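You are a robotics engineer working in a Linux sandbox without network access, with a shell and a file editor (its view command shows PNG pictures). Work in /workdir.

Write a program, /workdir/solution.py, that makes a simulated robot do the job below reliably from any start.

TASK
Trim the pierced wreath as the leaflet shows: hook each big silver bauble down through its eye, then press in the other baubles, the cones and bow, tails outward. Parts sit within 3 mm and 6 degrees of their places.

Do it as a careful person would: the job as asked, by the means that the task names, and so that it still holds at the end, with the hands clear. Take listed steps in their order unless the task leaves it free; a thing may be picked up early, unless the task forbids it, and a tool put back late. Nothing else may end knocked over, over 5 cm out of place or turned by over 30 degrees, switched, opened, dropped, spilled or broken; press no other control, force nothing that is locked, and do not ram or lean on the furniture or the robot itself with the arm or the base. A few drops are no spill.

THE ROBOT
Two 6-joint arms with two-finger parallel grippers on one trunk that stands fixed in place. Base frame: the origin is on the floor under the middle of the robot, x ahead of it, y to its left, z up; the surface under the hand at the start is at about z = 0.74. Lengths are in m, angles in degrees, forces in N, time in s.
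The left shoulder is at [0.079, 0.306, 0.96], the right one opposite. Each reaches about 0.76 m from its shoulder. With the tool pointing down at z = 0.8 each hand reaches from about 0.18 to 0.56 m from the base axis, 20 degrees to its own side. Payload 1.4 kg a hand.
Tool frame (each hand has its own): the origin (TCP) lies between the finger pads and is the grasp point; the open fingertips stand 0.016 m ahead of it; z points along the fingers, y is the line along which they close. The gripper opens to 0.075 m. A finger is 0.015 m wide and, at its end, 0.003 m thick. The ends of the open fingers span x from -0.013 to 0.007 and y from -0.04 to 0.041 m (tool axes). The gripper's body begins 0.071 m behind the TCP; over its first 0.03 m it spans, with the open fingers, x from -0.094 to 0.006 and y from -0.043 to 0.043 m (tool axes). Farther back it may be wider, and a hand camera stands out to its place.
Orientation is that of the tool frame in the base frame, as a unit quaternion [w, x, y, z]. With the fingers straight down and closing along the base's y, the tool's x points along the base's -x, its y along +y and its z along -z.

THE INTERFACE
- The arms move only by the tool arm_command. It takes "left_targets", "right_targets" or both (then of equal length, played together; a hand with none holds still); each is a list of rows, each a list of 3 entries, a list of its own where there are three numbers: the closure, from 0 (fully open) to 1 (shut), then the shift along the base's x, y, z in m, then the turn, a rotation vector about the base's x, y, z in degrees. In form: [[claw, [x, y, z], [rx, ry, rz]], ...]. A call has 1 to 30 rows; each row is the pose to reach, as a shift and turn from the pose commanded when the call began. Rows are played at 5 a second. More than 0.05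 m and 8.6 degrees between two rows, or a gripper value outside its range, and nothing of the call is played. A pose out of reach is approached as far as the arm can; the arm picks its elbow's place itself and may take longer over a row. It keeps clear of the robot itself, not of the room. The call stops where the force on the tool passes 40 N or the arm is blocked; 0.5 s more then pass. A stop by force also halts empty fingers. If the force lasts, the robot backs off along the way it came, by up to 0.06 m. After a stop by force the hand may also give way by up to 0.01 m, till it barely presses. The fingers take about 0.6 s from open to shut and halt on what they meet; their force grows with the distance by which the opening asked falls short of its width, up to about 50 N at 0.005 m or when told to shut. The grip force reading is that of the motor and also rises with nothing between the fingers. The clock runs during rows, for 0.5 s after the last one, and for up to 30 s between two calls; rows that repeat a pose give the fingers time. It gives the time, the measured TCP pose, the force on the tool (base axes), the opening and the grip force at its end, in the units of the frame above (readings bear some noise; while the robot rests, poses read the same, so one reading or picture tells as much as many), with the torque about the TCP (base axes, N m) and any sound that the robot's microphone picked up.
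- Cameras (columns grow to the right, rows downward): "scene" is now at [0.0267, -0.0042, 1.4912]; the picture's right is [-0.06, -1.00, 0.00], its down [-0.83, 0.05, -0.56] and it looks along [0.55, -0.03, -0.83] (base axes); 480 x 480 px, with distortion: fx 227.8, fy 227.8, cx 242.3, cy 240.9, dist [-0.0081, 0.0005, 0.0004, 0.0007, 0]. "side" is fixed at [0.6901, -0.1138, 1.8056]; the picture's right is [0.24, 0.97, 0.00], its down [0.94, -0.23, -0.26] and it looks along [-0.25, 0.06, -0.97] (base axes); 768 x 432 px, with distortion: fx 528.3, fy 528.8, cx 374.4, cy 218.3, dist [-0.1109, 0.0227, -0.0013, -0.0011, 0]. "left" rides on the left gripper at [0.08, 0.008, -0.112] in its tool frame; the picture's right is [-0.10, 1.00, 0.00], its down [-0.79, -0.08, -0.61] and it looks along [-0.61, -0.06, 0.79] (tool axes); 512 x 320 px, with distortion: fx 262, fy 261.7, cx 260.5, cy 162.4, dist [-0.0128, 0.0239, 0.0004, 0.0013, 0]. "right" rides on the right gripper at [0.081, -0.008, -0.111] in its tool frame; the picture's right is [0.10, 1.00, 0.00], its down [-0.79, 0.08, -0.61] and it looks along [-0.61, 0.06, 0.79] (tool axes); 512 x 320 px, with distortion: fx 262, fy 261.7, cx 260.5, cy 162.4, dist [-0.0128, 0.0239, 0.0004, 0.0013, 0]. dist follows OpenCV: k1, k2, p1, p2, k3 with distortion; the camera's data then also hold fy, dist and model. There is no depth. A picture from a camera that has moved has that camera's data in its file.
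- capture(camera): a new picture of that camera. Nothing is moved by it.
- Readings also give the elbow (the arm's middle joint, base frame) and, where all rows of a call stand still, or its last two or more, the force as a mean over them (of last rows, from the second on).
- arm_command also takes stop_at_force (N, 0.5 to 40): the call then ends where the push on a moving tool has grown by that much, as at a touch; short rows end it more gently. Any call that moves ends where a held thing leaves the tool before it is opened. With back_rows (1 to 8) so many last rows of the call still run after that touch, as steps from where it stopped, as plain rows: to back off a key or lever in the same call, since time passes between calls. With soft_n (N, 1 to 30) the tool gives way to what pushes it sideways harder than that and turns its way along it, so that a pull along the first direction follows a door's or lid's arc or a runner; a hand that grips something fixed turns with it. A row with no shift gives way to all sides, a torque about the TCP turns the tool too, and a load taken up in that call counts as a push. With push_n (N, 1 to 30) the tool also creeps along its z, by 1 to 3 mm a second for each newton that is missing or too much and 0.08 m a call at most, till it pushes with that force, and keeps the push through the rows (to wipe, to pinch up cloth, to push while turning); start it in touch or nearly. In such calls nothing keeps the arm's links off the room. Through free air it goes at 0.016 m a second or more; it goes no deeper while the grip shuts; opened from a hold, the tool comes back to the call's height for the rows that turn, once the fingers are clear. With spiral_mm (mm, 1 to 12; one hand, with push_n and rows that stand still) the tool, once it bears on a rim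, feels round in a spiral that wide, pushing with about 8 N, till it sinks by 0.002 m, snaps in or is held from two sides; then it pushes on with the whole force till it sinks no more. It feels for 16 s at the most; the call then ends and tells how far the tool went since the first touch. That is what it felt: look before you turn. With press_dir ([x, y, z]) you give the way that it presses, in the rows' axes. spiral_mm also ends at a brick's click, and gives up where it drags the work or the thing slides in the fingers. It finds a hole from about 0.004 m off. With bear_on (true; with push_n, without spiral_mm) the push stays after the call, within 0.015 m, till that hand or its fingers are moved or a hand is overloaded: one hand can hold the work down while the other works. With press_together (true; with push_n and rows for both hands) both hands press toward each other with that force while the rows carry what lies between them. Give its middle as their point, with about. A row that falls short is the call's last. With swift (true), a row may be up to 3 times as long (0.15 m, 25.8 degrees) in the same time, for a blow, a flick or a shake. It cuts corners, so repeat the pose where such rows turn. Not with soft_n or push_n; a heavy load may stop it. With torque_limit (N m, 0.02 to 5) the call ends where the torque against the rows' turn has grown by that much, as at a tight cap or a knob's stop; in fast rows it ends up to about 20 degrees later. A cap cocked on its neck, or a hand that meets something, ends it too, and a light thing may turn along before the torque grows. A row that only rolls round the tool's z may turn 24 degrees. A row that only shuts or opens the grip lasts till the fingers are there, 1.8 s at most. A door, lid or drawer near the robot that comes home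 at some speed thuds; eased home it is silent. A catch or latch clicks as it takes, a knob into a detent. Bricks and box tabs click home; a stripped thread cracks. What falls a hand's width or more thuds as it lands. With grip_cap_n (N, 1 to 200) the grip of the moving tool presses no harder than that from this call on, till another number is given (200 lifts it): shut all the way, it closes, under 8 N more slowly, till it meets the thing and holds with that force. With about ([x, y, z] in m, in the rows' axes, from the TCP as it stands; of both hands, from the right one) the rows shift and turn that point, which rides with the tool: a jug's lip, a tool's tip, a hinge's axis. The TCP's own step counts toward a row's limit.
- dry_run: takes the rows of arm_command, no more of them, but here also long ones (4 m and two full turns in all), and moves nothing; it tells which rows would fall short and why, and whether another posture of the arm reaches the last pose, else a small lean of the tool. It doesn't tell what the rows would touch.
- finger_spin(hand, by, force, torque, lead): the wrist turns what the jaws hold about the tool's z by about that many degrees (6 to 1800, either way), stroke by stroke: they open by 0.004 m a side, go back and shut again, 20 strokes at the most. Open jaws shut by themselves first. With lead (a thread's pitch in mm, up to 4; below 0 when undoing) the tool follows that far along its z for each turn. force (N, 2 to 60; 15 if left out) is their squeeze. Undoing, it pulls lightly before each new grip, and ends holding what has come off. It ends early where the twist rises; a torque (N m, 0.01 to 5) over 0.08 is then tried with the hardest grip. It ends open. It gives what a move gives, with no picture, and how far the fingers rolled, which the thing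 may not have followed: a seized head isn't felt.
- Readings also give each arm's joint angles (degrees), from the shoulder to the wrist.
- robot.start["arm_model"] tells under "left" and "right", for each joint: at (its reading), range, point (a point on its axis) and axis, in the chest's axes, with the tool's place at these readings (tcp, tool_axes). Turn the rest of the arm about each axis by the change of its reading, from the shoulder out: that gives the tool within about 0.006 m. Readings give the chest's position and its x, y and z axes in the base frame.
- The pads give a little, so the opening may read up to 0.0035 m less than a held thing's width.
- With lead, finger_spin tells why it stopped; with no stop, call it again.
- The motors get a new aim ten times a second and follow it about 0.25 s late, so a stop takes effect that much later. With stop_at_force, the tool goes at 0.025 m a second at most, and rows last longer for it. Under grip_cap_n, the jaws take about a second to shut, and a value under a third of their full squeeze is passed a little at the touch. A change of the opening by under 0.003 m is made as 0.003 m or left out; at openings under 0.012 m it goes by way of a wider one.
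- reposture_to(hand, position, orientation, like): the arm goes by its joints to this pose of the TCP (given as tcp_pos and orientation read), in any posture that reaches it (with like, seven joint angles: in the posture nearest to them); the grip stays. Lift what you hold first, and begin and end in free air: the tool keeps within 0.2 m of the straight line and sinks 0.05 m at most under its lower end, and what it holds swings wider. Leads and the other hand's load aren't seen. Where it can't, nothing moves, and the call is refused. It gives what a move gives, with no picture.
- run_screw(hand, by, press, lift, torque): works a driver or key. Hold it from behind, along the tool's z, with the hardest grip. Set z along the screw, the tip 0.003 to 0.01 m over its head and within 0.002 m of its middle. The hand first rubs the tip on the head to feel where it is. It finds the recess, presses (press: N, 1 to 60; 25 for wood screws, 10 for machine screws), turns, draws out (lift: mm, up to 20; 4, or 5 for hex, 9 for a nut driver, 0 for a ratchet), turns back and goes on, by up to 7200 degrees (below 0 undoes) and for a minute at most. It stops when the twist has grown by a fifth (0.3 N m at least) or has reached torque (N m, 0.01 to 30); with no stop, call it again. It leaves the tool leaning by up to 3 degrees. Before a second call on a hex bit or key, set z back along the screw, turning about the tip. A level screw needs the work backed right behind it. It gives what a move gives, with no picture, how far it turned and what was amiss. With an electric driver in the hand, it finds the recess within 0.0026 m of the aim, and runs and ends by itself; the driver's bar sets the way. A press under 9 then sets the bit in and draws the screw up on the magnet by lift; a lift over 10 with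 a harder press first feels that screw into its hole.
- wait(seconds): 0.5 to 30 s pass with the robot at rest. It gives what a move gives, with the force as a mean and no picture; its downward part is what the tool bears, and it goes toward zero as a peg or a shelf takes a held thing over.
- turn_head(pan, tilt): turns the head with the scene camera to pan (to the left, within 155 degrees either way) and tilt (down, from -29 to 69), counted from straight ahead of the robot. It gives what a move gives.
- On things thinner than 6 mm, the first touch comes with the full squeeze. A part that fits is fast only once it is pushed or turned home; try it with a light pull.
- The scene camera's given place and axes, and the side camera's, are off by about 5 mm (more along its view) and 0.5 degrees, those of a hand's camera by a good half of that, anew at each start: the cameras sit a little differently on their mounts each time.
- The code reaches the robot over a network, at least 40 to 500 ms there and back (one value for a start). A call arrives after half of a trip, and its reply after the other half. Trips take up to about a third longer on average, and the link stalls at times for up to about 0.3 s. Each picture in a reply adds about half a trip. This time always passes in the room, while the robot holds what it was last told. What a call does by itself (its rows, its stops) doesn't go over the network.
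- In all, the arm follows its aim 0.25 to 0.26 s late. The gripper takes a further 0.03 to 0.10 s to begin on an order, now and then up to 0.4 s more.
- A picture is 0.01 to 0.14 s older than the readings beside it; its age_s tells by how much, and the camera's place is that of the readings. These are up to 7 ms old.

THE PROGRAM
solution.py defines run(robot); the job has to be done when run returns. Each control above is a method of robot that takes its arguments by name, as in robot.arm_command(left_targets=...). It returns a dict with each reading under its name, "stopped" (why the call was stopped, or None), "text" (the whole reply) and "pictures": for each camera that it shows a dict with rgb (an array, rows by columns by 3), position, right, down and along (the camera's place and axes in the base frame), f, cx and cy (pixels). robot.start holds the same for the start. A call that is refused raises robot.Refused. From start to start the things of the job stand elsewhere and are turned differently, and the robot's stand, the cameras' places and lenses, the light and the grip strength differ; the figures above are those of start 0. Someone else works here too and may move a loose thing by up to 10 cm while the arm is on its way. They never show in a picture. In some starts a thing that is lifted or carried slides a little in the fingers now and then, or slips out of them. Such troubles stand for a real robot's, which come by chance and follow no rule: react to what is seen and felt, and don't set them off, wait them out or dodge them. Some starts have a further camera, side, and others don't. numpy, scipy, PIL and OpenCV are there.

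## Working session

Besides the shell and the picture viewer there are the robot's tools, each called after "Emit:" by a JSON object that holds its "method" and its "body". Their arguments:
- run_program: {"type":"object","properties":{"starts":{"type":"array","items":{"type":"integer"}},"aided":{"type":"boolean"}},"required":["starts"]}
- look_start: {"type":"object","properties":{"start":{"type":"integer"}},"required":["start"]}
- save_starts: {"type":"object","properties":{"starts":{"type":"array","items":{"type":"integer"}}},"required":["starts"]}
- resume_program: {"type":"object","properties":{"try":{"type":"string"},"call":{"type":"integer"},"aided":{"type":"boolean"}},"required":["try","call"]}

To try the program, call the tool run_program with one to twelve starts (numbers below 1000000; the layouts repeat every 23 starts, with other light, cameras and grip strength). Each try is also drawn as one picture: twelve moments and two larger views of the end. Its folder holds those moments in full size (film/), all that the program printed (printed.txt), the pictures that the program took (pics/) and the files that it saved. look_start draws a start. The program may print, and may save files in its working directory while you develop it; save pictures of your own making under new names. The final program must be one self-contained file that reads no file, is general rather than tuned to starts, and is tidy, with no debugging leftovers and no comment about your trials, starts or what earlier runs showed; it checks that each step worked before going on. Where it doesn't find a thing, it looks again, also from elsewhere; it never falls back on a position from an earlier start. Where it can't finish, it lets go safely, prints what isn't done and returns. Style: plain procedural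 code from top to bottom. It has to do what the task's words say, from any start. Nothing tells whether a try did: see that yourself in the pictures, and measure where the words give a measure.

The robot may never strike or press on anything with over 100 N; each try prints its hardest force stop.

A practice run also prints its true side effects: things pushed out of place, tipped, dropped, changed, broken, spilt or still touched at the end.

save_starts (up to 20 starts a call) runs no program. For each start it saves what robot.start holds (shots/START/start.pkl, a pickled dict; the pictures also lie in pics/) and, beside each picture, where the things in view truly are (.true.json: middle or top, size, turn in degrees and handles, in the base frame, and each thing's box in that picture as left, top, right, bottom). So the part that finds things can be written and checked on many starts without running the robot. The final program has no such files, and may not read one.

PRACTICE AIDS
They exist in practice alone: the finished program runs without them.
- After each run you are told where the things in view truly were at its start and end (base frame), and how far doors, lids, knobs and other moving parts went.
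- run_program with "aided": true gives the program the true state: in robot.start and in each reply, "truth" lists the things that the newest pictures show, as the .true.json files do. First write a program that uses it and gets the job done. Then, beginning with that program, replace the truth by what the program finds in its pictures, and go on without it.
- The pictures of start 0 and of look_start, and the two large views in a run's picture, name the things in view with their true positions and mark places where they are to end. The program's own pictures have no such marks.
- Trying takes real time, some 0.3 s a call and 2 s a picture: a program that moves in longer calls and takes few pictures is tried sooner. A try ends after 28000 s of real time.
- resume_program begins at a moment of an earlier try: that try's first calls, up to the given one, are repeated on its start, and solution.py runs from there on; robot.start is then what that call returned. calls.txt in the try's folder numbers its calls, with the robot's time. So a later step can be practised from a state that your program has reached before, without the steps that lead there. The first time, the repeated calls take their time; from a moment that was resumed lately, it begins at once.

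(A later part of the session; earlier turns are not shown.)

```bash
cd /workdir && cat src/f_find.py src/c_room.py src/d_shapes.py
```

```text
# ---------------------------------------------------------------- finding the parts

def blob_rays(shape, view):
    """Rays through the spots in a picture that look most like the shape."""
    likeness = cue(view, shape.materials[0])
    size = shape.core * view.focal[0] / (view.pose[2, 3] - TABLE) * 0.45
    blobs = cv2.GaussianBlur(likeness, (0, 0), size) - 0.8 * cv2.GaussianBlur(likeness, (0, 0), 2 * size)
    peaks = np.argwhere((blobs == cv2.dilate(blobs, np.ones((9, 9)))) & (blobs > 0.06))
    peaks = peaks[np.argsort(-blobs[tuple(peaks.T)])[:8]]
    return rays(view, peaks[:, ::-1]) if len(peaks) else np.zeros((0, 3))


def likely_centres(shape, views):
    """Distinct points over the table at which the views agree on a blob like the shape, and their votes."""
    heights, centres = TABLE + shape.core / 2 + np.arange(0, 0.065, 0.004), []
    for view in views:
        sight = blob_rays(shape, view)
        sight = sight[sight[:, 2] < -0.3]
        centres += list((view.pose[:3, 3] + sight * (heights[:, None, None] - view.pose[2, 3]) / sight[:, 2:]).reshape(-1, 3))
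    centres = np.array(centres).reshape(-1, 3)
    centres = centres[(np.abs(centres - world.wreath[:3, 3]) < [0.36, 0.58, 1]).all(1)]
    above = np.minimum(distance_to_room(centres, [], 0.1), centres[:, 2] - TABLE)
    centres = centres[(above > shape.core / 3 - 0.004) & (above < 0.04)]
    merit, chosen = votes(shape, views, centres), []
    for i in np.argsort(-merit):
        if merit[i] > 0.08 and (norm(centres[chosen, :2] - centres[i, :2]) > shape.core + 0.012).all():
            chosen.append(i)
    return centres[chosen], merit[chosen]


def best_views(views, centre, count=4):
    """The nearest views that show a point."""
    views = [view for view in views if seen(view, centre[None])[0]
             and unhidden(view.pose[:3, 3], centre[None] + 0.01 * UP)[0]]
    return sorted(views, key=lambda view: norm(view.pose[:3, 3] - centre))[:count]


def new_part(kind, T):
    return Record(kind=kind, shape=SHAPES[kind], pose=T, holder=None, in_hand=None, views=[], place=None, pressed=False,
                  failures=0)


def share_met(fit):
    """How much of a part's outline was found where the fit has it."""
    return fit.met.sum() / (fit.expected.sum() + 20)


def missing(kind):
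    return sum(place == kind for place, _ in PLACES) - sum(part.kind == kind for part in world.parts)


def is_new(part):
    return all(norm(part.pose[:3, 3] - other.pose[:3, 3]) > 0.4 * (part.shape.core + other.shape.core) + 0.008
               for other in world.parts if other is not part and not other.holder)


def find_parts(views):
    """Add the missing parts that the views show clearly; gives those that they only hint at, likeliest first."""
    doubtful = []
    for kind in ("red", "gold", "bow", "silver", "cone", "hook"):
        found = []
        for centre, vote in zip(*likely_centres(SHAPES[kind], views)) if missing(kind) else ():
            part = new_part(kind, pose(centre))
            if len(found) < missing(kind) + 4 and is_new(part) and (near := best_views(views, centre)):
                fit = search_part(part, near, centre)
                part.pose = fit.pose
                found.append((share_met(fit) + vote / 2, part))
        for merit, part in sorted(found, key=lambda pair: -pair[0]):
            print("  candidate", kind, part.pose[:3, 3] * 1e3, "%.2f" % merit, missing(kind), is_new(part))  #D
            if missing(kind) and is_new(part):
                (world.parts if merit > CLEAR.get(kind, 0.9) else doubtful).append(part)
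    return doubtful


CLEAR = {"silver": 1.02, "hook": 0.85}


def look_closely(part):
    """A picture of a part from near by and from a side from which it has not been seen yet."""
    centre, shape, choices = part.pose[:3, 3], part.shape, []
    marks = carry(part.pose, np.vstack([shape.marks * 0.9, [0, 0, 0]])) + 0.004 * UP
    own, others = placed(part.pose, shape.spheres[shape.spheres[:, 3] > 0.01]), part_spheres(part)
    for arm in world.arms.values():
        q, cameras = standpoints(arm, centre, 0.12 + 3 * shape.core, 0.4, 55 * DEG)
        eyes = cameras[:, :3, 3]
        merit = -norm(eyes - centre) / 0.05 - 1.5 * is_parked(arm)
        if part.views:
            earlier = unit(np.array([view.pose[:3, 3] for view in part.views]) - centre)
            merit += 4 * np.minimum(norm(unit(eyes - centre)[:, None] - earlier).min(1), 0.6)
        best = safe_ones(arm, q, merit, 60)
        shown = [(unhidden(eye, marks, others) & in_sight(eye, marks, own)).mean() for eye in eyes[best]]
        if len(best):
            choices.append((arm, q[best], merit[best] + 4 * np.array(shown)))
    for arm, q, merit in sorted(choices, key=lambda choice: -choice[2].max()):
        try:
            make_way(arm, q[merit.argmax()])
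            part.views = part.views[-3:] + [look_from_best(arm, q, merit)]
        except Trouble as trouble:
            print(trouble)
            continue
        if is_on_wreath(part.pose):
            register(part.views[-1])
        return
    raise Trouble(f"the {part.kind} part cannot be looked at")


def settled(shape, T):
    """A fitted pose laid exactly on the table or a board, where it nearly is so."""
    if shape.kind == "hook" and abs(T[2, 1]) > np.cos(12 * DEG):
        T = nudged(T, np.r_[0, 0, 0, np.cross(T[:3, 1] * np.sign(T[2, 1]), UP)])
    spheres = placed(T, shape.spheres)
    gap = (spheres[:, 2] - spheres[:, 3]).min() - support(T[None, :3, 3])[0][0]
    return shifted(T, -gap * UP) if abs(gap) < 2.5 * MM else T


def examine(part):
    """Look at a part till its pose is certain; tells whether it is there at all."""
    part.views = []
    look_closely(part)
    for count in range(2, 6):
        look_closely(part)
        fit = search_part(part, part.views, part.pose[:3, 3])
        telling = fit.met[part.shape.importance == 1].sum()
        print("  examine", part.kind, fit.pose[:3, 3] * 1e3, "z", fit.pose[:3, 2], fit.met, fit.expected, dev_truth(part))  #D
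        if share_met(fit) < 0.45:
            if count > 2:
                dev_mark("lost", part, fit.pose)  #D
                return False
            continue
        part.pose = settled(part.shape, fit.pose)
        if part.kind in ("red", "gold") and telling < 12 and fit.pose[2, 3] > BOARD_TOP + 0.015 and count > 2:
            part.pose = pose(fit.pose[:3, 3])
            break
        if part.kind == "cone" and share_met(fit) > 0.55 and fit.pose[2, 2] > 0.95 and not fit.expected[1]:
            break
        if share_met(fit) > 0.6 and telling >= 20 and telling > 0.5 * fit.expected[part.shape.importance == 1].sum():
            break
    return share_met(fit) >= 0.45


def check_neighbours(part):
    """Make sure in the close pictures of a part that the loose parts around it are still where they were."""
    for other in list(world.parts):
        if other is not part and other.place is None and not other.holder and norm(other.pose[:3, 3] - part.pose[:3, 3]) < 0.15:
            fit = fit_part(other, part.views, other.pose, spring(0.002, 0.05), (5, 3, 2))
            if len(fit.matches) > 1 and share_met(fit) > 0.6:
                other.pose = fit.pose
            elif fit.expected.sum() > 100 and share_met(fit) < 0.25:
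                print("  neighbour gone", other.kind, other.pose[:3, 3], fit.met, fit.expected)  #D
                forget(other)
    find_parts(part.views)


def forget(part):
    world.parts = [other for other in world.parts if other is not part]


def search_table(arms):
    """Survey the table on the given arms' sides, find the boards and then all parts that are missing."""
    views = []
    for arm in world.arms.values():
        park(arm)
    overview = look()
    for arm in arms:
        own = survey(arm)
        find_board(arm.name, [overview] + own)
        views += own
        park(arm)
    world.floor = TABLE
    world.surveyed = [overview] + views  #D
    for part in find_parts(views):
        if missing(part.kind) and is_new(part) and examine(part) and is_new(part):
            world.parts.append(part)


# ---------------------------------------------------------------- the table

LEAFLET_LEAN = 29 * DEG
LEAFLET_SIZE = np.array([0.155, 0.212])
BOARD_TOP = 0.7675
BOARDS = {"left": ([-0.035, 0.29], np.array([0.1205, 0.0705])), "right": ([-0.012, -0.295], np.array([0.1505, 0.0705]))}
SURROUNDINGS = {"wall": ([0.21, -1, 0], [0.5, 1, 0.8]), "back": ([0.05, -0.56, 0], [0.3, -0.36, 0.125]),
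                "right end": ([-0.17, -0.9, 0], [0.3, -0.57, 0.33]), "left end": ([-0.32, 0.48, 0], [0.3, 0.8, 0.08])}
DIMPLES = np.array([[-0.075, 0.025], [0, 0.025], [0.075, 0.025]])


def fit_plate(views, centre, lean, size, span, cell):
    """Shift and turn a light rectangle about the vertical till its outline has the most contrast."""
    along = np.linspace(-0.95, 0.95, 16 if span > 0.02 else 40)[:, None]
    sides = [(np.array(normal), np.array(normal[::-1])) for normal in ((1, 0), (-1, 0), (0, 1), (0, -1))]
    edge = np.vstack([(normal + along * tangent) * size for normal, tangent in sides])
    out = np.repeat([normal for normal, _ in sides], len(along), 0) * (cell + 0.5 * MM)
    outline = carry(lean, np.c_[np.vstack([edge - out, edge + out]), np.zeros(2 * len(edge))])
    steps = np.arange(-span, span + cell / 2, cell)
    shifts = np.array(list(itertools.product(steps, steps, [0])))
    lights = [np.dstack([np.log(view.rgb.sum(-1)), view.free]) for view in views]
    best = (-np.inf, centre)
    for angle in steps[::2] / 0.35:
        T = centre @ turn(2, angle)
        merit = -(norm(shifts) + abs(angle) * 0.1) / span
        for view, light in zip(views, lights):
            inside, outside = np.split(sample(light, project(view, carry(T, outline) + shifts[:, None])), 2, 1)
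            shown = np.minimum(inside[..., 1], outside[..., 1]) > 0.99
            merit += (np.clip(inside[..., 0] - outside[..., 0], -0.1, 0.3) * shown).sum(1)
        best = max(best, (merit.max(), shifted(T, shifts[merit.argmax()])), key=lambda pair: pair[0])
    return best[1]


def find_leaflet(view):
    """The leaflet leans back behind the wreath; the space behind it and beyond the work's two ends is kept clear of too."""
    lean = turn(1, LEAFLET_LEAN - np.pi / 2) @ pose([LEAFLET_SIZE[0], 0, 0])
    foot = pose([world.wreath[0, 3] + 0.21, world.wreath[1, 3], TABLE])
    foot = fit_plate([view], foot, lean, LEAFLET_SIZE, 0.08, 0.005)
    world.boxes["leaflet"] = (foot @ lean @ pose([0, 0, -0.06]), np.r_[LEAFLET_SIZE + 0.008, 0.068])
    for name, (low, high) in SURROUNDINGS.items():
        world.boxes[name] = (pose(foot[:3, 3] + np.add(low, high) / 2), np.subtract(high, low) / 2)


def find_board(name, views, searches=((0.08, 0.005), (0.012, 0.002), (0.004, 0.001))):
    """Find the perforated board on one side of the wreath, in ever finer searches."""
    beside, size = BOARDS[name]
    top = shifted(world.boxes[name][0], 0.03 * UP) if name in world.boxes else pose([*world.wreath[:2, 3] + beside, BOARD_TOP])
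    for span, cell in searches:
        top = fit_plate(views, top, np.eye(4), size, span, cell)
    world.boxes[name] = (shifted(top, -0.03 * UP), np.r_[size + 0.0005, 0.03])


def survey(arm):
    """Pictures that show each spot on the arm's side of the table at least twice."""
    side, middle = np.sign(arm.shoulder[1]), world.wreath[:3, 3]
    spots = np.array([[middle[0] + x, middle[1] + side * y, TABLE] for x in np.arange(-0.23, 0.33, 0.03)
                      for y in np.arange(-0.03, 0.54, 0.03)])
    spots = spots[(distance_to_wreath(spots) > 0) & (distance_to_box(spots, world.boxes["leaflet"]) > 0)]
    wanted, views = np.full(len(spots), 2.0), []
    while len(views) < 10 and (wanted > 0).mean() > 0.04:
        targets = spots[random.choice(len(spots), 4000, p=(wanted + 0.01) / (wanted + 0.01).sum())]
        q, cameras = (column[:200] for column in standpoints(arm, targets, 0.27, 0.42, 50 * DEG))
        merit = np.array([np.minimum(shown_well(arm.view, spots, camera), wanted).sum() for camera in cameras])
        views.append(look_from_best(arm, q, 6 * merit / merit.max(), 0.02))
        wanted = np.maximum(wanted - shown_well(views[-1], spots, views[-1].pose), 0)
    return views


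def shown_well(view, spots, camera):
    sight = camera[:3, 3] - spots
    passing = spots + sight * ((TRUNK[0][2, 3] - TABLE) / sight[:, 2:])
    return (seen(view, spots, camera) & (norm(sight) < 0.48) & (unit(sight)[:, 2] > 0.6)
            & (distance_to_box(passing, TRUNK) > 0.01)) * 1.0


# ---------------------------------------------------------------- the parts' shapes, in mm and upright as they end

def globe(count):
    k = np.arange(count) + 0.5
    z = 1 - 2 * k / count
    return polar(np.sqrt(1 - z * z), k * np.pi * (3 - np.sqrt(5)), z)


def lathe(profile, count=24):
    return np.vstack([polar(radius, np.arange(count) * 2 * np.pi / count, z) for radius, z in profile])


def rounded_box(half, radius):
    return np.sign(globe(150)) * (np.array(half) - radius) + globe(150) * radius


def beads(start, end, count, radius):
    return np.c_[np.linspace(start, end, count), np.full(count, radius)]


def in_metres(kind, materials, importance, probes, solids, wires=(), **lengths):
    """A shape: convex solids and thin wires with their materials, probes of its colours and spheres that fill it."""
    return Record(kind=kind, materials=materials, importance=np.array(importance),
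                  probes=[(name, np.array(points) * MM, weight) for name, points, weight in probes],
                  solids=[solid * MM for solid in solids], wires=[wire * MM for wire in wires],
                  **{name: np.array(length) * MM for name, length in lengths.items()})


def small_bauble(kind, radius):
    return in_metres(kind, [kind] * 2, [0.2, 1], [(kind, np.linspace([0, 0, -25], [0, 0, -31], 4), 1)],
                     [globe(800) * radius, lathe([(5.1, -19), (5.1, -30.8)])], radius=radius, core=23.5,
                     marks=[[0, 0, -31]], root=[0, 0, -24], spheres=[[0, 0, 0, 21], [0, 0, -22, 5], [0, 0, -26.5, 5.4]])


def big_bauble():
    eye, arc = turn(1, 114 * DEG), np.linspace(0.5, 2 * np.pi - 0.5, 24)
    ring = carry(eye, np.c_[0 * arc, 5.44 * np.sin(arc), 40.8 - 5.44 * np.cos(arc)])
    cap = carry(eye, np.linspace([0, 0, 32], [0, 0, 36], 3))
    return in_metres("silver", ["silver", "silver", "wire"], [0.1, 0.5, 1], [("wire", np.vstack([ring[::2], cap]), 1)],
                     [globe(800) * 28.45, carry(eye, lathe([(4.7, 28), (4.7, 34.9)]))], [ring], radius=28.45, core=31,
                     marks=ring[[12]], root=cap[0], spheres=np.vstack([[0, 0, 0, 28.5], [28, 0, -12.5, 5],
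                                                          np.c_[ring[::3], np.full(8, 0.8)]]))


def hook():
    legs = [np.linspace([-9, 0, -3], [-9, 0, -37], 18), np.linspace([9, 0, -3], [9, 0, -15.5], 9)]
    corners = np.array([[x, 0, z] for x in (-1, 1) for z in (-1, 1)])
    return in_metres("hook", ["bead", "wire", "wire"], [0.5, 1, 1],
                     [("bead", corners * 4.7, 0.7), ("wire", legs[0][3::2], 1), ("wire", legs[1][3::2], 0.4)],
                     [rounded_box([6.15, 3.95, 6.15], 1.7)], legs, radius=0, core=8, marks=[legs[0][-1], legs[1][-1]],
                     root=legs[0][5],
                     spheres=np.vstack([np.c_[corners * 2.4, np.full(4, 4)], beads(*legs[0][[0, -1]], 10, 0.7),
                                        beads(*legs[1][[0, -1]], 4, 0.7)]))


def stem(top, end):
    return lathe([(2.1, top), (2.1, end + 1.3), (1.1, end)], 12)


def cone():
    body = lathe([(8.9, -15), (12.3, -10), (13.5, -4), (13.3, 3), (11.6, 10), (8.3, 17), (5, 22), (1.5, 25)])
    return in_metres("cone", ["cone", "stem"], [0.3, 1],
                     [("cone", lathe([(7, -12), (10, 0), (7, 12), (1, 21)], 5), 1),
                      ("stem", np.linspace([0, 0, -18], [0, 0, -34], 6), 1)],
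                     [body, stem(-15, -34.8)], radius=0, core=13, marks=[[0, 0, -35]], root=[0, 0, -20],
                     spheres=np.vstack([[[0, 0, -3, 13], [0, 0, 4, 12.5], [0, 0, 13, 9.5], [0, 0, 20, 5]],
                                        beads([0, 0, -18], [0, 0, -32.7], 5, 2.1)]))


def bow():
    """The tails point along x; the knot with its stem lies 8 mm behind the middle."""
    def mirrored(points):
        return np.vstack([points, np.array(points) * [1, -1, 1, 1][:len(points[0])]])

    loop = np.array([[-7, 8.6, 6.6], [-19.2, 14.4, 6.6], [4.7, 25.7, 11.1], [-24.3, 25.9, 11.1], [6.5, 35.1, 9.1],
                     [-28.9, 35.3, 9.1], [7, 36.2, 0.2], [-29.3, 37.6, 0.2], [5.2, 31.8, -6.8], [-26.3, 31.7, -6.8],
                     [0.6, 5.5, -2.3], [-16.2, 5.8, -2.3]])
    inner = np.array([[-3.9, 0.2, -5], [44, 14, -5.8], [32.8, 22, -5.8], [-1.2, 7.5, -5]])
    outer = np.array([[1.6, 14.8, -5], [36, 34.2, -5.8], [32.8, 22, -5.8], [-1.2, 7.5, -5]])
    ribbon = mirrored([[-8, 0, 0], [-11, 20, 4], [-2, 33, 5], [-21, 30, 5], [10, 8, -5], [24, 14, -5], [40, 15, -5],
                       [35, 27, -5]])
    gaps = mirrored([[38, 0, -5], [54, 18, -5], [28, 42, -5], [-10, 48, 0], [-40, 28, 0], [-32, 0, 0]])
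    spheres = mirrored([[-11, 0, 0, 7], [-5, 0, 0, 7], [-9, 13, -1, 5.5], [-6, 21, 1, 7], [-14, 21, 1, 7],
                        [-2, 30, 2, 8.5], [-20, 30, 2, 8.5], [8, 11, -6.5, 1.5], [16, 17, -6.5, 2], [24, 11, -6.5, 2],
                        [26, 23, -6.5, 2], [42, 15, -6.5, 2], [35, 32, -6.5, 2]])
    return in_metres("bow", ["bow", "stem"] + ["bow"] * 6, [1] * 8,
                     [("bow", ribbon, 2), ("bow", gaps, -1), ("stem", np.linspace([-8, 0, -13], [-8, 0, -27], 4), 0.3)],
                     [rounded_box([9.9, 7, 7], 3) - [8, 0, 0], stem(-6, -31.7) - [8, 0, 0]]
                     + [piece * [1, side, 1] for side in (1, -1) for piece in (loop, inner, outer)], radius=0, core=32,
                     marks=[[-8, 0, -31], [44, 0, 0]], root=[-8, 0, -16],
                     spheres=np.vstack([spheres, beads([-8, 0, -12], [-8, 0, -29.6], 5, 2.1)]))


SHAPES = {shape.kind: shape for shape in (big_bauble(), hook(), small_bauble("red", 20.3), small_bauble("gold", 20.9),
                                          cone(), bow())}
```

```bash
cd /workdir && cat src/b_wreath.py
```

```text
# ---------------------------------------------------------------- pictures

def project(view, points, T=None):
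    """Pixels of points as seen by the view's camera, or by that camera at the pose T."""
    local = carry(inverse(view.pose if T is None else T), points)
    depth = np.maximum(local[..., 2], 0.005)
    x, y = np.clip(local[..., 0] / depth, -2, 2), np.clip(local[..., 1] / depth, -2, 2)
    k1, k2, p1, p2 = view.dist[:4]
    r2 = x * x + y * y
    radial = 1 + r2 * (k1 + r2 * k2)
    bent = np.stack([x * radial + 2 * p1 * x * y + p2 * (r2 + 2 * x * x),
                     y * radial + 2 * p2 * x * y + p1 * (r2 + 2 * y * y)], -1)
    return bent * view.focal + view.centre


def rays(view, pixels):
    K = np.array([[view.focal[0], 0, view.centre[0]], [0, view.focal[1], view.centre[1]], [0, 0, 1]])
    flat = cv2.undistortPoints(np.array(pixels, float).reshape(-1, 1, 2), K, view.dist)[:, 0]
    return unit(np.c_[flat, np.ones(len(flat))] @ view.pose[:3, :3].T)


def sample(image, pixels):
    if not pixels.size:
        return np.zeros(pixels.shape[:-1] + image.shape[2:], np.float32)
    grid = pixels.astype(np.float32).reshape(len(pixels), -1, 2)
    values = cv2.remap(image, grid, None, cv2.INTER_LINEAR, borderMode=cv2.BORDER_REPLICATE)
    return values.reshape(pixels.shape[:-1] + image.shape[2:])


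BODY_PIECES = [np.array(list(itertools.product(*spans))) for spans in (((-0.08, -0.008), (-0.036, 0.036), (-0.2, -0.08)),
                                                                       ((0, 0.106), (-0.025, 0.025), (-0.14, -0.1)))]


def gripper_pieces(gap):
    """The gripper as convex sets of corners in the tool frame."""
    finger = FINGER_POINTS[:, :3] + [0, gap / 2, 0]
    halves = [finger[finger[:, 2] > -0.032], finger[finger[:, 2] < -0.03]]
    slide = np.array(list(itertools.product((-0.098, 0.012), (-0.045, 0.045), (-0.085, -0.055))))
    return halves + [half * [1, -1, 1] for half in halves] + [slide]


def blot(view, pieces, grow):
    mask = np.zeros(view.rgb.shape[:2], np.uint8)
    for corners in pieces:
        cv2.fillConvexPoly(mask, cv2.convexHull(np.round(project(view, corners)).astype(np.int32)), 1)
    return cv2.dilate(mask, np.ones((2 * grow + 1, 2 * grow + 1), np.uint8))


def make_view(picture, arm=None):
    view = Record(rgb=picture["rgb"].astype(np.float32) + 12, dist=np.array(picture.get("dist", np.zeros(5)), float),
                  focal=np.array([picture["f"], picture.get("fy", picture["f"])]),
                  centre=np.array([picture["cx"], picture["cy"]]), arm=arm, cues={}, registered=False, slack=1)
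    view.free = np.pad(np.ones(np.array(view.rgb.shape[:2]) - 6, np.float32), 3)
    if arm is None:
        axes = np.stack([picture["right"], picture["down"], picture["along"]], 1)
        view.pose = pose(picture["position"], Rotation.from_matrix(axes).as_matrix())
    else:
        view.q, view.lean, view.tool = arm.q, arm.lean, tool_of(arm)
        view.pose, view.rgb = view.tool @ mount(arm), view.rgb * arm.gains
        view.free *= 1 - blot(view, [carry(view.tool, piece) for piece in gripper_pieces(arm.gap)], 4)
        other = other_arm(arm)
        pieces = [carry(tool_of(other), piece) for piece in gripper_pieces(other.gap) + BODY_PIECES]
        view.free *= 1 - blot(view, [piece for piece in pieces if carry(inverse(view.pose), piece)[:, 2].min() > 0.02], 2)
        arm.view = view
    return view


def look(arm=None):
    """A new picture from an arm's camera, or from the head."""
    name = arm.name if arm else "scene"
    return make_view(world.robot.capture(camera=name)["pictures"][name], arm)


def in_sight(eye, points, spheres):
    """Whether no sphere stands between the eye and each point."""
    if not len(spheres):
        return np.ones(points.shape[:-1], bool)
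    sight, offsets = points - eye, spheres[:, :3] - eye
    along = unit(sight) @ offsets.T
    aside = (offsets ** 2).sum(1) - along ** 2
    return ~((aside < spheres[:, 3] ** 2) & (along > 0) & (along < norm(sight)[..., None])).any(-1)


def seen(view, points, T=None):
    return sample(view.free, project(view, points, T)[:, None])[:, 0] > 0.99


def table_map(view, T, low, high, cell):
    """The picture laid flat on the xy-plane of the frame T, and where it shows that plane."""
    x, y = np.meshgrid(np.arange(low[0], high[0], cell), np.arange(low[1], high[1], cell), indexing="ij")
    pixels = project(view, carry(T, np.stack([x, y, 0 * x], -1)))
    return sample(view.rgb, pixels), sample(view.free, pixels) > 0.99


def standpoints(arm, target, near, far, slant=60 * DEG):
    """Joint angles and camera poses from which the target shows above the fingers."""
    count = 4000
    lean = np.arccos(random.uniform(np.cos(slant), 1, count))
    sight = turn(2, random.uniform(-np.pi, np.pi, count)) @ turn(1, np.pi - lean)
    squint = turn(0, -random.uniform(13, 23, count) * DEG) @ turn(1, random.uniform(-22, 22, count) * DEG)
    cameras = sight @ turn(2, random.uniform(-np.pi, np.pi, count)) @ squint
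    cameras[:, :3, 3] = target - sight[:, :3, 2] * random.uniform(near, far, count)[:, None]
    q = joints_for(arm, cameras @ inverse(mount(arm)))
    reached = joint_room(q) > 4 * DEG
    return q[reached], cameras[reached]


def safe_ones(arm, q, merit, count, room=0.015):
    """The indices of about count of the best joint angles at which the arm has room."""
    order, found = np.argsort(-merit), []
    for first in range(0, len(q), 40):
        if len(found) < count * (1 - first / 800) or not found:
            batch = order[first:first + 40]
            found += list(batch[room_at(arm, q[batch]).min(0) > room])
    return np.array(found, int)


def look_from_best(arm, q, merit, room=0.015):
    """Go to the best of the given joint angles that is safe, and take a picture."""
    merit = merit - 0.15 * norm((q - arm.q) * [1.5, 1.5, 1, 0.6, 0.6, 0.4])
    for i in safe_ones(arm, q, merit, 8, room)[:8]:
        try:
            travel(arm, q[i])
            return look(arm)
        except Trouble as trouble:
            print(trouble)
    raise Trouble(f"the {arm.name} arm has no place to look from")


# ---------------------------------------------------------------- the wreath

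# The leaflet's plan: each place's kind and its angle on the circle of holes, the bow at the bottom.
PLACES = [("silver", -28.48), ("silver", -151.51), ("silver", 82.46), ("hook", -9.3), ("hook", -170.84),
          ("hook", 101.79), ("red", 54.95), ("red", -56), ("red", -124), ("gold", 12.43), ("gold", 167.5),
          ("gold", 123.54), ("cone", 33.58), ("cone", 145.46), ("bow", -90)]
HOLE_CIRCLE, OUTER_RIM, INNER_RIM, RIM_ROUNDING, CHAMFER = 0.112, 0.1369, 0.0869, 0.0026, 0.0017
WREATH_COLOUR = np.array([170, 181, 123])
BORES = {"silver": 0.0178, "red": 0.0056, "gold": 0.0056, "cone": 0.0022, "bow": 0.0022, "hook": 0.0015}


def greenness(rgb):
    return np.log(rgb) @ np.array([-0.75, 1, -0.25], np.float32)


def ball_rims(eye, centres, radius):
    """Points around each ball that lie on its outline as seen from the eye."""
    sight = centres - eye
    across = unit(np.cross(sight, [0.8, 0.6, 0.01]))
    radius = radius / np.sqrt(1 - np.minimum(radius / norm(sight), 0.9) ** 2)
    axes = np.stack([across, np.cross(unit(sight), across)], 1) * radius[:, None, None]
    return centres[:, None] + polar(1, np.arange(32) * np.pi / 16)[:, :2] @ axes


def wreath_outline(eye):
    """Points on the edges of the wreath's top, holes and baubles, with tangents, weights and bores, in its frame."""
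    edges = []
    for radius, side, count in ((OUTER_RIM, 1, 180), (INNER_RIM, -1, 120)):
        out = polar(1, np.arange(count) * 2 * np.pi / count)
        core = out * (radius - side * RIM_ROUNDING) - UP * RIM_ROUNDING
        slope = np.arctan2(-side * ((eye - core) * out).sum(1), (eye - core)[:, 2])
        angle = np.where(slope > 0, np.pi / 2 - slope, 0.9)[:, None]
        edges.append((core + RIM_ROUNDING * (out * side * np.sin(angle) + UP * np.cos(angle)),
                      side * np.cross(UP, out), np.where(slope > 0.15, 1, 0.3), np.full(count, radius)))
    for kind, angle in PLACES:
        count, chamfer = {"silver": 32, "red": 16, "gold": 16}.get(kind, 8), CHAMFER * (kind != "silver")
        out = polar(1, np.arange(count) * 2 * np.pi / count)
        throat = polar(HOLE_CIRCLE, angle * DEG, -chamfer) + out * BORES[kind]
        covered = ((eye - throat) * out).sum(1) > (eye - throat)[:, 2]
        edges.append((throat + covered[:, None] * chamfer * (out + UP), np.cross(out, UP),
                      np.full(count, 1 if count > 8 else 0.7), np.full(count, BORES[kind])))
    for part in world.parts:
        if part.place is not None and part.shape.radius:
            centre = carry(inverse(world.wreath), part.pose[None, :3, 3])[0]
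            rim = ball_rims(eye, centre[None], part.shape.radius)[0]
            edges.append((rim, np.cross(rim - centre, unit(eye - centre)) / part.shape.radius, np.full(32, 0.5), np.zeros(32)))
    return [np.concatenate(column) for column in zip(*edges)]


def edge_profiles(image, pixels, normals, reach):
    """Colours just inside and outside of each pixel, as it slides by half pixels along its normal."""
    slide = np.arange(-reach - 2, reach + 2.01, 0.5)
    line = pixels[:, None] + normals[:, None] * slide[:, None]
    across = normals[:, None, ::-1] * [-0.7, 0.7]
    profile = (sample(image, line - across) + sample(image, line) + sample(image, line + across)) / 3
    smooth = (profile[:, :-3] + profile[:, 1:-2] + profile[:, 2:-1] + profile[:, 3:]) / 4
    return slide[4:-4], smooth[:, :-5], smooth[:, 5:], profile[:, 4:-4]


def strongest(slide, strength, merit):
    """Where along each profile the best peak of strength lies, how strong it is and its merit."""
    peak = np.zeros(strength.shape, bool)
    peak[:, 1:-1] = (strength[:, 1:-1] >= strength[:, 2:]) & (strength[:, 1:-1] >= strength[:, :-2])
    i, j = np.arange(len(peak)), np.clip((merit * peak).argmax(1), 1, len(slide) - 2)
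    before, at, after = strength[i, j - 1], strength[i, j], strength[i, j + 1]
    between = np.clip((before - after) / np.minimum(before - 2 * at + after, -1e-6), -1, 1)
    return slide[j] + 0.25 * between, at, (merit * peak)[i, j]


SMALL_STEPS = np.vstack([np.zeros(6), np.eye(6) * 1e-5])


def fit_wreath(view, camera, reaches, spread):
    """Refine the camera's pose in the wreath's frame, and tell what share of the rims and of the holes is met."""
    prior, stiffness = camera, np.diag(np.repeat(spread, 3) ** -2.0)
    covers = placed(inverse(world.wreath), np.vstack(part_spheres() + [np.zeros((0, 4))])) + [0, 0, 0, 0.003]
    for held in world.parts:
        if held.holder:
            T = camera @ inverse(view.pose) @ tool_of(held.holder) @ held.in_hand
            covers = np.vstack([covers, placed(T, held.shape.spheres) + [0, 0, 0, 0.004]])
    for reach in reaches:
        points, tangents, weights, bores = wreath_outline(camera[:3, 3])
        use = seen(view, points, camera) & in_sight(camera[:3, 3], points * 0.99 + camera[:3, 3] * 0.01, covers)
        use &= (bores > 0.003) | (bores == 0) | (reach < 4)
        if use.sum() < 40:
            return Record(camera=camera, information=None, shares=np.zeros(2), counts=np.zeros(2))
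        points, tangents, weights, bores = points[use], tangents[use], weights[use], bores[use]
        pixels = project(view, points, camera)
        normals = unit(project(view, points + tangents * 1e-4, camera) - pixels)[:, ::-1] * [-1, 1]
        slide, inside, outside, _ = edge_profiles(view.rgb, pixels, normals, reach)
        step = (inside - outside) / inside.mean((1, 2), keepdims=True)
        strength = np.where(((bores > 0.05) | (bores == 0))[:, None], norm(step) / 1.7, step.mean(2))
        merit = np.minimum(strength, 0.3 + 0.1 * strength) * ((greenness(inside) > 0.06) | (bores == 0)[:, None])
        offset, strength, merit = strongest(slide, strength, merit * np.exp(-0.5 * (slide / reach) ** 2))
        found, trust = pixels + normals * offset[:, None], weights * np.minimum(strength / 0.2, 1) * (merit > 0.05)
        for _ in range(3):
            misses = ((project(view, points, nudged(camera, SMALL_STEPS)) - found) * normals).sum(-1)
            miss, J = misses[0], (misses[1:] - misses[0]).T / 1e-5
            weighted = J.T * trust / (1 + (4 * miss / reach) ** 2) / 0.5
            information = weighted @ J
            camera = nudged(camera, -np.linalg.solve(information + stiffness,
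                                                     weighted @ miss + stiffness @ difference(camera, prior)))
    met, groups = (merit > 0.05) & (np.abs(miss) < 0.8), np.array([bores > 0.05, bores < 0.05])
    return Record(camera=camera, information=information, shares=groups @ (met * weights) / (groups @ weights + 2),
                  counts=groups.sum(1))


def centre_on_green(view, camera, span):
    """Shift the camera in the wreath's frame till the green ring lies where it should."""
    cell, size = 0.003, 0.15
    colours, shown = table_map(view, view.pose @ inverse(camera), [-size - span] * 2, [size + span] * 2, cell)
    green, light = (greenness(colours) > 0.08) & shown, np.log(colours).mean(2)
    if green.sum() < 50:
        return camera
    green &= light > np.median(light[green]) - 0.35
    radius = np.hypot(*np.meshgrid(*[np.arange(-size, size, cell)] * 2))
    ring = np.where((radius > INNER_RIM) & (radius < OUTER_RIM), 1, -0.5 * ((radius > 0.07) & (radius < size)))
    match = cv2.matchTemplate(np.where(green, 1, -0.5 * shown).astype(np.float32), ring.astype(np.float32),
                              cv2.TM_CCORR)
    return shifted(camera, np.r_[span - cell * np.array(np.unravel_index(match.argmax(), match.shape)), 0])


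def spins_of_holes(view, camera, span):
    """The camera turned about the wreath's axis so that dark spots lie on its holes, likeliest first."""
    angles = np.arange(0, 360, 0.5)
    pixels = project(view, polar(np.arange(0.095, 0.128, MM), angles[:, None] * DEG), camera)
    colours = sample(view.rgb, pixels)
    light = np.log(colours).mean(2)
    shown = ((sample(view.free, pixels) > 0.99) & (greenness(colours) > 0.03)).mean(1) > 0.6
    dark = np.clip(np.percentile(light, 75, axis=1) - light[:, 12:21].mean(1), 0, 0.5) * shown
    pattern = np.zeros(len(angles))
    for kind, angle in PLACES:
        away = (angles - angle + 180) % 360 - 180
        bump = np.exp(-0.5 * (away / 1.6) ** 2) - 0.4 * np.exp(-0.5 * (away / 4) ** 2)
        pattern += {"silver": 0, "hook": 0.1, "cone": 0.4, "bow": 0.4}.get(kind, 1) * bump
    shifts = np.arange(-2 * span, 2 * span + 1)
    match = np.array([dark @ np.roll(pattern, shift) for shift in shifts])
    peaks = [i for i in np.argsort(-match) if match[i] == match[max(i - 6, 0):i + 7].max()]
    unturned = [0, 5, -5] if world.parts else []
    return [turn(2, angle * DEG) @ camera for angle in [*-shifts[peaks[:4]] / 2, *unturned]]


def search_wreath(view, span):
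    """The camera's pose in the wreath's frame where the wreath may lie up to span off and turned any way."""
    spread = (0.02, 3 * DEG)
    camera = centre_on_green(view, inverse(world.wreath) @ view.pose, span)
    camera = fit_wreath(view, camera, (14, 9, 6), spread).camera
    return max((fit_wreath(view, spun, (6, 4, 3, 2, 2), spread) for spun in spins_of_holes(view, camera, 180)),
               key=lambda fit: fit.shares.min())


def levelled(T, height):
    return pose([*T[:2, 3], height]) @ turn(2, heading(T[:3, 0]))


def glance_at_wreath():
    """Find the wreath roughly in the head camera's picture."""
    if world.wreath is None:
        world.wreath = pose([0.45, 0, WREATH_TOP])
    for pan, tilt in ((0, 60), (15, 52), (-15, 66)):
        take_readings(world.robot.turn_head(pan=pan, tilt=tilt))
        view = look()
        camera = centre_on_green(view, inverse(world.wreath) @ view.pose, 0.3)
        T = levelled(view.pose @ inverse(camera), WREATH_TOP)
        colours, _ = table_map(view, T, (-0.15, -0.15), (0.15, 0.15), 0.005)
        if (greenness(colours) > 0.08).mean() > 0.22:
            world.wreath = T
            return view
    raise Trouble("the wreath is not to be seen")


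def is_on_wreath(T):
    return abs(norm(T[:2, 3] - world.wreath[:2, 3]) - HOLE_CIRCLE) < 0.025 and T[2, 3] > WREATH_TOP


def register(view):
    """Set a view's pose right by the wreath, if it shows enough of that; gives the correction that this takes."""
    fit = fit_wreath(view, inverse(world.wreath) @ view.pose, (5, 3, 2, 2), (0.4 * MM, 0.06 * DEG))
    correction = world.wreath @ fit.camera @ inverse(view.pose)
    print("  register", view.arm.name, fit.shares, fit.counts, difference(inverse(correction) @ world.wreath, world.wreath) * np.repeat([1e3, 1 / DEG], 3))  #D
    if ((fit.shares < [0.4, 0.22]) & (fit.counts > 50)).any() and not world.wreath_sure:
        raise WreathLost("the wreath is not where it was")
    view.registered = (fit.shares > [0.55, 0.38]).all()
    view.slack = 1 if view.registered else 3
    view.pose = world.wreath @ fit.camera if view.registered else view.pose
    return correction if view.registered else np.eye(4)


# ---------------------------------------------------------------- calibration

WREATH_SPREAD = np.array([0.05, 0.05, 0.0003, 0.0005, 0.0005, 0.2])
READING_NOISE = np.repeat([0.35 * MM, 0.06 * DEG], 3)


def predicted_cameras(arm, q, lean, unknowns, wreath):
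    """Camera poses in the wreath's frame for sets of unknowns: the arm's errors and a nudge of the wreath."""
    errors = unknowns[..., None, :-6]
    return inverse(nudged(wreath, unknowns[..., None, -6:])) @ true_tool(arm, q, lean, errors) @ mount(arm, errors)


def solve_errors(views, wreath):
    """Fit both arms' errors and the wreath's pose to views of the wreath; gives each arm's covariance."""
    arms, size = list(world.arms.values()), len(ERROR_MEAN)
    mean, spread = np.r_[ERROR_MEAN, ERROR_MEAN, np.zeros(6)], np.r_[ERROR_SPREAD, ERROR_SPREAD, WREATH_SPREAD]
    x = np.r_[arms[0].errors, arms[1].errors, difference(world.wreath, wreath)]
    columns = {arm.name: np.r_[k * size:(k + 1) * size, 2 * size:2 * size + 6] for k, arm in enumerate(arms)}
    for rounds in range(6):
        normal, gradient = np.diag(spread ** -2), (x - mean) / spread ** 2
        for arm in arms:
            own, c = [view for view in views if view.arm is arm], columns[arm.name]
            if not own:
                continue
            q, lean, cameras, weights = (np.array([getattr(view, key) for view in own])
                                         for key in ("q", "lean", "camera", "weight"))
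            trials = x[c] + np.vstack([np.zeros(len(c)), np.eye(len(c)) * 1e-6])
            misses = difference(predicted_cameras(arm, q, lean, trials, wreath), cameras)
            J = np.moveaxis(misses[1:] - misses[0], 0, -1) / 1e-6
            if rounds > 1:
                weights = weights / (1 + np.einsum("ni,nij,nj->n", misses[0], weights, misses[0]) / 15)[:, None, None]
            normal[np.ix_(c, c)] += np.einsum("nia,nib->ab", J, weights @ J)
            gradient[c] += np.einsum("nia,nij,nj->a", J, weights, misses[0])
        x = x - np.linalg.solve(normal, gradient)
    for arm in arms:
        arm.errors = x[columns[arm.name][:size]]
    world.wreath = nudged(wreath, x[-6:])
    return {name: np.linalg.inv(normal)[np.ix_(c, c)] for name, c in columns.items()}


def sensitivity(arm, q):
    """The camera poses expected at the joint angles q, and how they change with the unknowns."""
    unknowns = np.r_[arm.errors, np.zeros(6)]
    trials = unknowns + np.vstack([np.zeros(len(unknowns)), np.eye(len(unknowns)) * 1e-6])
    cameras = predicted_cameras(arm, q, 0.0, trials, world.wreath)
    return cameras[0], np.moveaxis(difference(cameras[1:], cameras[0]), 0, -1) / 1e-6


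def sight_wreath(arm, covariance, rough):
    """Look at the wreath from where it tells most about the arm's errors; None if it is not made out."""
    targets = carry(world.wreath, polar(0.03 if rough else 0.08, random.uniform(0, 2 * np.pi, 4000)))
    near, far, slant = (0.3, 0.4, 40) if rough else (0.2, 0.32, 55)
    q, cameras = (column[:200] for column in standpoints(arm, targets, near, far, slant * DEG))
    J = sensitivity(arm, q)[1] / (2 * READING_NOISE[:, None])
    gain = np.linalg.slogdet(np.eye(6) + J @ covariance @ np.swapaxes(J, 1, 2))[1]
    ring = carry(world.wreath, polar(HOLE_CIRCLE, np.arange(0, 360, 10) * DEG))
    shown = np.array([seen(arm.view, ring, camera).mean() for camera in cameras])
    view = look_from_best(arm, q, gain * np.minimum(shown / (0.8 if rough else 0.55), 1) ** 3, 0.04 if rough else 0.02)
    fit = search_wreath(view, 0.06)
    if fit.shares.min() < 0.48:
        return None
    view.camera = fit.camera
    view.weight = np.linalg.inv(2 * np.linalg.inv(fit.information + np.eye(6)) + np.diag(READING_NOISE ** 2))
    return view


def surprise(view, covariance):
    expected, J = sensitivity(view.arm, view.q[None])
    miss = difference(view.camera, expected[0])
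    return miss @ np.linalg.solve(J[0] @ covariance @ J[0].T + np.linalg.inv(view.weight), miss)


def look_at_wreath(arm, near=0.3, far=0.42):
    """A picture of the whole wreath from above."""
    park(other_arm(arm))
    q, cameras = (column[:200] for column in standpoints(arm, world.wreath[:3, 3], near, far, 40 * DEG))
    ring = carry(world.wreath, polar(near / 2, np.arange(0, 360, 10) * DEG))
    return look_from_best(arm, q, 4 * np.array([seen(arm.view, ring, camera).mean() for camera in cameras]), 0.03)


def find_wreath_again():
    """Find the wreath after it may have been moved, and take what is on it along."""
    world.floor = TABLE + 0.07
    try:
        for arm in sorted(world.arms.values(), key=lambda arm: load_spheres(arm) is not None) * 4:
            view = look_at_wreath(arm)
            fit = search_wreath(view, 0.13)
            print("  wreath again", fit.shares, levelled(view.pose @ inverse(fit.camera), WREATH_TOP)[:2, 3] * 1e3, world.wreath[:2, 3] * 1e3)  #D
            if fit.shares.min() > 0.45:
                move = levelled(view.pose @ inverse(fit.camera), WREATH_TOP) @ inverse(world.wreath)
                for part in world.parts:
                    part.pose = move @ part.pose if is_on_wreath(part.pose) else part.pose
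                agreed = norm(difference(move @ world.wreath, world.wreath) * [1, 1, 1, 0, 0, 0.1]) < 0.002
                world.wreath = move @ world.wreath
                if agreed:
                    return
    finally:
        world.floor, world.wreath_sure = TABLE, True


def balance_colours(arm, views):
    """Take the cast out of an arm's camera, by the colour in which it shows the wreath's top."""
    ring, colours = polar(0.097, np.arange(0, 360, 3) * DEG), []
    for view in views:
        if view.arm is arm:
            colours += list(sample(view.rgb, project(view, ring, view.camera)[None])[0, seen(view, ring, view.camera)])
    arm.gains = (arm.gains * WREATH_COLOUR / np.median(colours, 0)).astype(np.float32)


def calibrate():
    """Learn the arms' errors from pictures of the wreath, which has to lie still meanwhile."""
    left, right = world.arms.values()
    left.errors, right.errors = ERROR_MEAN.copy(), ERROR_MEAN.copy()
    glance_at_wreath()
    views, guess = [], world.wreath
    covariances = solve_errors(views, guess)
    for arm, total in ((left, 11), (right, 23), (left, 24)):
        park(other_arm(arm))
        misses = 0
        while len(views) < total:
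            view = sight_wreath(arm, covariances[arm.name], sum(v.arm is arm for v in views) < 3)
            if view and not views:
                guess = world.wreath = levelled(view.pose @ inverse(view.camera), WREATH_TOP)
            if view and surprise(view, covariances[arm.name]) < 80:
                views, misses = views + [view], 0
                covariances = solve_errors(views, guess)
            elif (misses := misses + 1) == 3:
                raise Trouble("the wreath is not where it was")
    park(left)
    for arm in (left, right):
        balance_colours(arm, views)
    return views
```

```bash
cd /workdir && cat dv.py rec.py build.py solution.py ed.py; ls runs | tail -5
```

```text
# helpers for the physical tests
import sys,time,pickle; sys.path.insert(0,'/workdir')
import core as C, rec
from core import *
np.set_printoptions(precision=2,suppress=True,linewidth=200)
KIND={'big eyed bauble':'silver','beaded wreath hook':'hook','capless red bauble':'red','capless gold bauble':'gold','stemmed pine cone':'cone','velvet bow':'bow'}
N=dict(silver=3,hook=3,red=3,gold=3,cone=2,bow=1)
def setup():
    start_arms()
    for a in world.arms.values(): park(a)
    find_leaflet(glance_at_wreath())
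    for k in range(3):
        try: V=calibrate(); break
        except Trouble as t:
            print(t)
            for a in world.arms.values(): park(a)
    S=[look()]
    for a in world.arms.values():
        s=survey(a); S+=s; park(a); find_board(a.name,S[0],s)
    world.floor=TABLE; V=S[1:]
    for k in N:
        c,m=likely_centres(SHAPES[k],V); F=[]
        for p,x in list(zip(c,m))[:N[k]+4]:
            part=new_part(k,pose(p)); W=best_views(V,p)
            if W: f=search_part(part,W,p); part.pose=f.pose; F.append((share_met(f)+x*.5,part))
        got=[]
        for x,p in sorted(F,key=lambda r:-r[0]):
            if len(got)<N[k] and all(norm(p.pose[:3,3]-o.pose[:3,3])>.02 for o in got): got.append(p); print(k,p.pose[:3,3]*1e3,'%.2f'%x)
        world.parts+=got
    take_readings(world.robot.wait(seconds=.5))
    rec.checkpoint(C,'ck.pkl',S); print('calls',world.robot.n)
def resume(robot,d,name='ck.pkl'):
    x=rec.restore(C,f'/workdir/runs/{d}/{name}')
    for a in world.arms.values(): a.lean=getattr(a,'lean',np.zeros(6)); a.leads=getattr(a,'leads',np.zeros((3,6))); a.lag_bias=a.lag_bias*~UNLOADED
    for p in world.parts: p.failures=getattr(p,'failures',0)
    take_readings(robot.start); return x
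def tr(kind,p):
    T=[t for t in world.robot.truth or [] if KIND.get(t['name'])==kind]
    if not T: return None
    t=min(T,key=lambda t:norm(np.array(t['centre'])-p)); return t['centre'],round(t['yaw'],1),t['tilt']
def inspect(part,arms,n=3):
    part.views=[]
    for k in range(n): look_closely(part,arms)
    f=search_part(part,part.views,part.pose[:3,3]); part.pose=f.pose
    print('seen',part.kind,part.pose[:3,3]*1e3,'z',part.pose[:3,2],'x',part.pose[:3,0],f.met,f.expected,tr(part.kind,part.pose[:3,3]))
def nearest(kind,p): return min((x for x in world.parts if x.kind==kind),key=lambda x:norm(x.pose[:2,3]-p[:2]))
def show(arm,t=''):
    print(t,'tool',tool_of(arm)[:3,3]*1e3,'F',arm.force,'lag',(arm.aim-arm.q)/DEG,'gap %.1f'%(arm.gap*1e3),arm.grip_force,world.heard.replace('None','').split()); world.heard=''
def compare():
    """lists the parts against the truth of the newest scene picture"""
    T=world.robot.capture(camera='scene').get('truth') or []
    world.truth0=T; out=[]
    for t in T:
        k=KIND.get(t['name'])
        if k:
            d=[norm(p.pose[:3,3]-t['centre']) for p in world.parts if p.kind==k]
            if not d or min(d)>.022: out.append(('MISSED',k,t['centre']))
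    say('parts',len(world.parts),'seen',len(T)-1,out)
def surroundings():
    lean=turn(1,LEAFLET_LEAN-np.pi/2)@pose([LEAFLET_SIZE[0],0,0]); foot=world.boxes['leaflet'][0]@inverse(lean@pose([0,0,-.06]))
    for name,(low,high) in SURROUNDINGS.items(): world.boxes[name]=(pose(foot[:3,3]+np.add(low,high)/2),np.subtract(high,low)/2)
def auto_resume(robot):
    """finds the checkpoint that belongs to the moment resumed; False at a fresh start"""
    import os,glob,re
    world.robot=rec.Rec(robot); t=robot.start['clock']
    if t<5: return False
    s=int(re.search(r'start(\d+)',os.getcwd()).group(1)); best=[]
    for f in glob.glob(f'/workdir/runs/*_start{s}/ck*.pkl'):
        d=os.path.dirname(f); m=re.search(r'ck_(\d+)',f)
        if not os.path.exists(d+'/calls.txt'): continue
        L=open(d+'/calls.txt').read().splitlines(); n=int(m.group(1)) if m else len(L)
        if n<=len(L): best.append((abs(float(L[n-1].split()[1])-t),f))
    dt,f=min(best); say('resumed',f,dt); resume(robot,f.split('/')[-2],f.split('/')[-1])
    if f.endswith('/ck.pkl'): world.boxes.update(pickle.load(open('/workdir/v/boards.pkl','rb'))[s%23])
    if 'wall' not in world.boxes: surroundings()
    return True
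def one_thread():
    import ctypes,glob,os
    for f in glob.glob(os.path.dirname(np.__file__)+'.libs/*openblas*'):
        L=ctypes.CDLL(f)
        for n in ('scipy_openblas_set_num_threads64_','openblas_set_num_threads64_','openblas_set_num_threads'):
            if hasattr(L,n): getattr(L,n)(1)
    cv2.setNumThreads(1)
one_thread()
# development wrapper: records every call and reply
import pickle,time,cv2,copy,numpy as np
class Rec:
    def __init__(s,robot): s.robot=robot; s.start=robot.start; s.Refused=robot.Refused; s.log=[]; s.truth=robot.start.get('truth'); s.n=0; s.last=robot.start; s.clock=0
    def __getattr__(s,name):
        f=getattr(s.robot,name)
        def g(**kw):
            s.n+=1; r=f(**kw)
            if r.get('truth'): s.truth=r['truth']
            s.last=r; s.clock=r.get('clock',s.clock)
            return r
        return g
def packview(v):
    d={k:x for k,x in vars(v).items() if k not in('rgb','free','arm') and isinstance(x,(np.ndarray,float,int,str))}
    d['gains']=v.arm.gains if v.arm else np.ones(3,np.float32); d['rgb']=cv2.imencode('.png',np.clip(v.rgb/d['gains']-11.5,0,255).astype(np.uint8))[1]; d['free']=cv2.imencode('.png',v.free.astype(np.uint8))[1]; d['arm']=v.arm.name if v.arm else None
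    return d
def unpackview(d,C):
    v=C.Record(**d); v.cues={}; v.rgb=(cv2.imdecode(d['rgb'],1).astype(np.float32)+12)*d.get('gains',np.float32(1)); v.free=cv2.imdecode(d['free'],0).astype(np.float32); v.arm=C.world.arms.get(d['arm']); return v
def checkpoint(C,name,extra=None,only=None):
    """pickles the world; views are packed, shapes go by name"""
    class P(pickle.Pickler):
        def persistent_id(s,o):
            if isinstance(o,C.Record) and hasattr(o,'rgb'): return ('view',pickle.dumps(packview(o)))
            if isinstance(o,C.Record) and hasattr(o,'solids'): return ('shape',o.kind)
            if o is C.world.robot: return ('robot',0)
    keep=[(p,p.views) for p in C.world.parts if p is not only and p is not getattr(C.world,'current',None)]
    for p,v in keep: p.views=[]
    w=dict(vars(C.world))
    if only is not None: w.pop('surveyed',None)
    with open(name,'wb') as f: P(f).dump((w,C.world.robot.n,extra))
    for p,v in keep: p.views=v
def restore(C,name):
    views=[]
    class U(pickle.Unpickler):
        def persistent_load(s,k):
            if k[0]=='shape': return C.SHAPES[k[1]]
            if k[0]=='robot': return C.world.robot
            d=pickle.loads(k[1]); v=unpackview(d,C); views.append((v,d['arm'])); return v
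    w,n,extra=U(open(name,'rb')).load()
    vars(C.world).update(w)
    for v,a in views: v.arm=C.world.arms.get(a)
    if C.world.robot is not None: C.world.robot.n=n
    return extra
import glob,sys
def source(): return ''.join(open(f).read() for f in sorted(glob.glob('/workdir/src/[a-z]_*.py')))
DEV='''

np.set_printoptions(precision=2,suppress=True,linewidth=200)
KIND={'big eyed bauble':'silver','beaded wreath hook':'hook','capless red bauble':'red','capless gold bauble':'gold','stemmed pine cone':'cone','velvet bow':'bow'}
import builtins,os
say=builtins.print
if '/runs/' in os.getcwd() or os.environ.get('QUIET') or not os.getcwd().startswith('/workdir'):
    def print(*a,**k):
        with open('log.txt' if not os.environ.get('QUIET') else '/dev/null','a') as f: builtins.print(*a,**k,file=f)
def dev_truth(part):
    T=[t for t in getattr(world.robot,'truth',None) or [] if KIND.get(t['name'])==part.kind]
    if not T: return ''
    t=min(T,key=lambda t:norm(np.array(t['centre'])-part.pose[:3,3])); return 'TRUE',t['centre'],round(t['yaw'],1),t['tilt']
def dev_checkpoint():
    import rec,sys
    take_readings(world.robot.wait(seconds=.5)); rec.checkpoint(sys.modules[__name__],'ck_%d.pkl'%world.robot.n,None,0)
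def dev_show(arm,t=''):
    print('  ',t,'t=%.0f n=%d'%(world.robot.clock,world.robot.n),'tool',tool_of(arm)[:3,3]*1e3,'F',arm.force,'gap %.1f'%(arm.gap*1e3),world.heard.replace('None','').split())
def dev_mark(name,part,T,extra=None):
    import rec,sys
    if world.robot is None: return
    rec.checkpoint(sys.modules[__name__],'d_%04d_%s_%s.pkl'%(world.robot.n,name,part.kind),(part,T,extra,getattr(world.robot,'truth',None)),part)
    ims=[]
    for v in part.views:
        u=project(v,T[None,:3,3])[0]; r=.055/norm(T[:3,3]-v.pose[:3,3])*v.focal[0]; k=130/r; M=np.array([[k,0,130-k*u[0]],[0,k,130-k*u[1]]])
        c=cv2.warpAffine((255*np.clip((v.rgb-12)/255,0,1)**.8*(.7+.3*v.free[...,None])).astype(np.uint8),M,(260,260),flags=cv2.INTER_CUBIC)
        p,n,_=outline(part.shape,v,T)
        for x in project(v,carry(T,p))@M[:,:2].T+M[:,2]: cv2.circle(c,tuple(np.round(x*16).astype(int)),8,(0,255,0),-1,cv2.LINE_AA,4)
        ims.append(c)
    cv2.imwrite('m_%04d_%s_%s.png'%(world.robot.n,name,part.kind),np.hstack(ims)[:,:,::-1])
'''
if __name__=='__main__':
    open('/workdir/core.py','w').write(source()+DEV)
    if 'final' in sys.argv: open('/workdir/solution.py','w').write(''.join(l for l in source().splitlines(True) if not l.rstrip().endswith('#D')))
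import sys; sys.path.insert(0,'/workdir')
from dv import *
def run(robot):
    if not auto_resume(robot): set_up(); dev_checkpoint()
    do_job()
def sub(f,a,b):
    f='/workdir/src/'+f; s=open(f).read(); assert s.count(a)==1,(f,a,s.count(a)); open(f,'w').write(s.replace(a,b))
def span(f,a,b,new):
    f='/workdir/src/'+f; s=open(f).read(); i=s.index(a); j=s.index(b,i+1) if b else len(s); open(f,'w').write(s[:i]+new+s[j:])
032_start10
033_start10
034_start10
035_start10
036_start10
```

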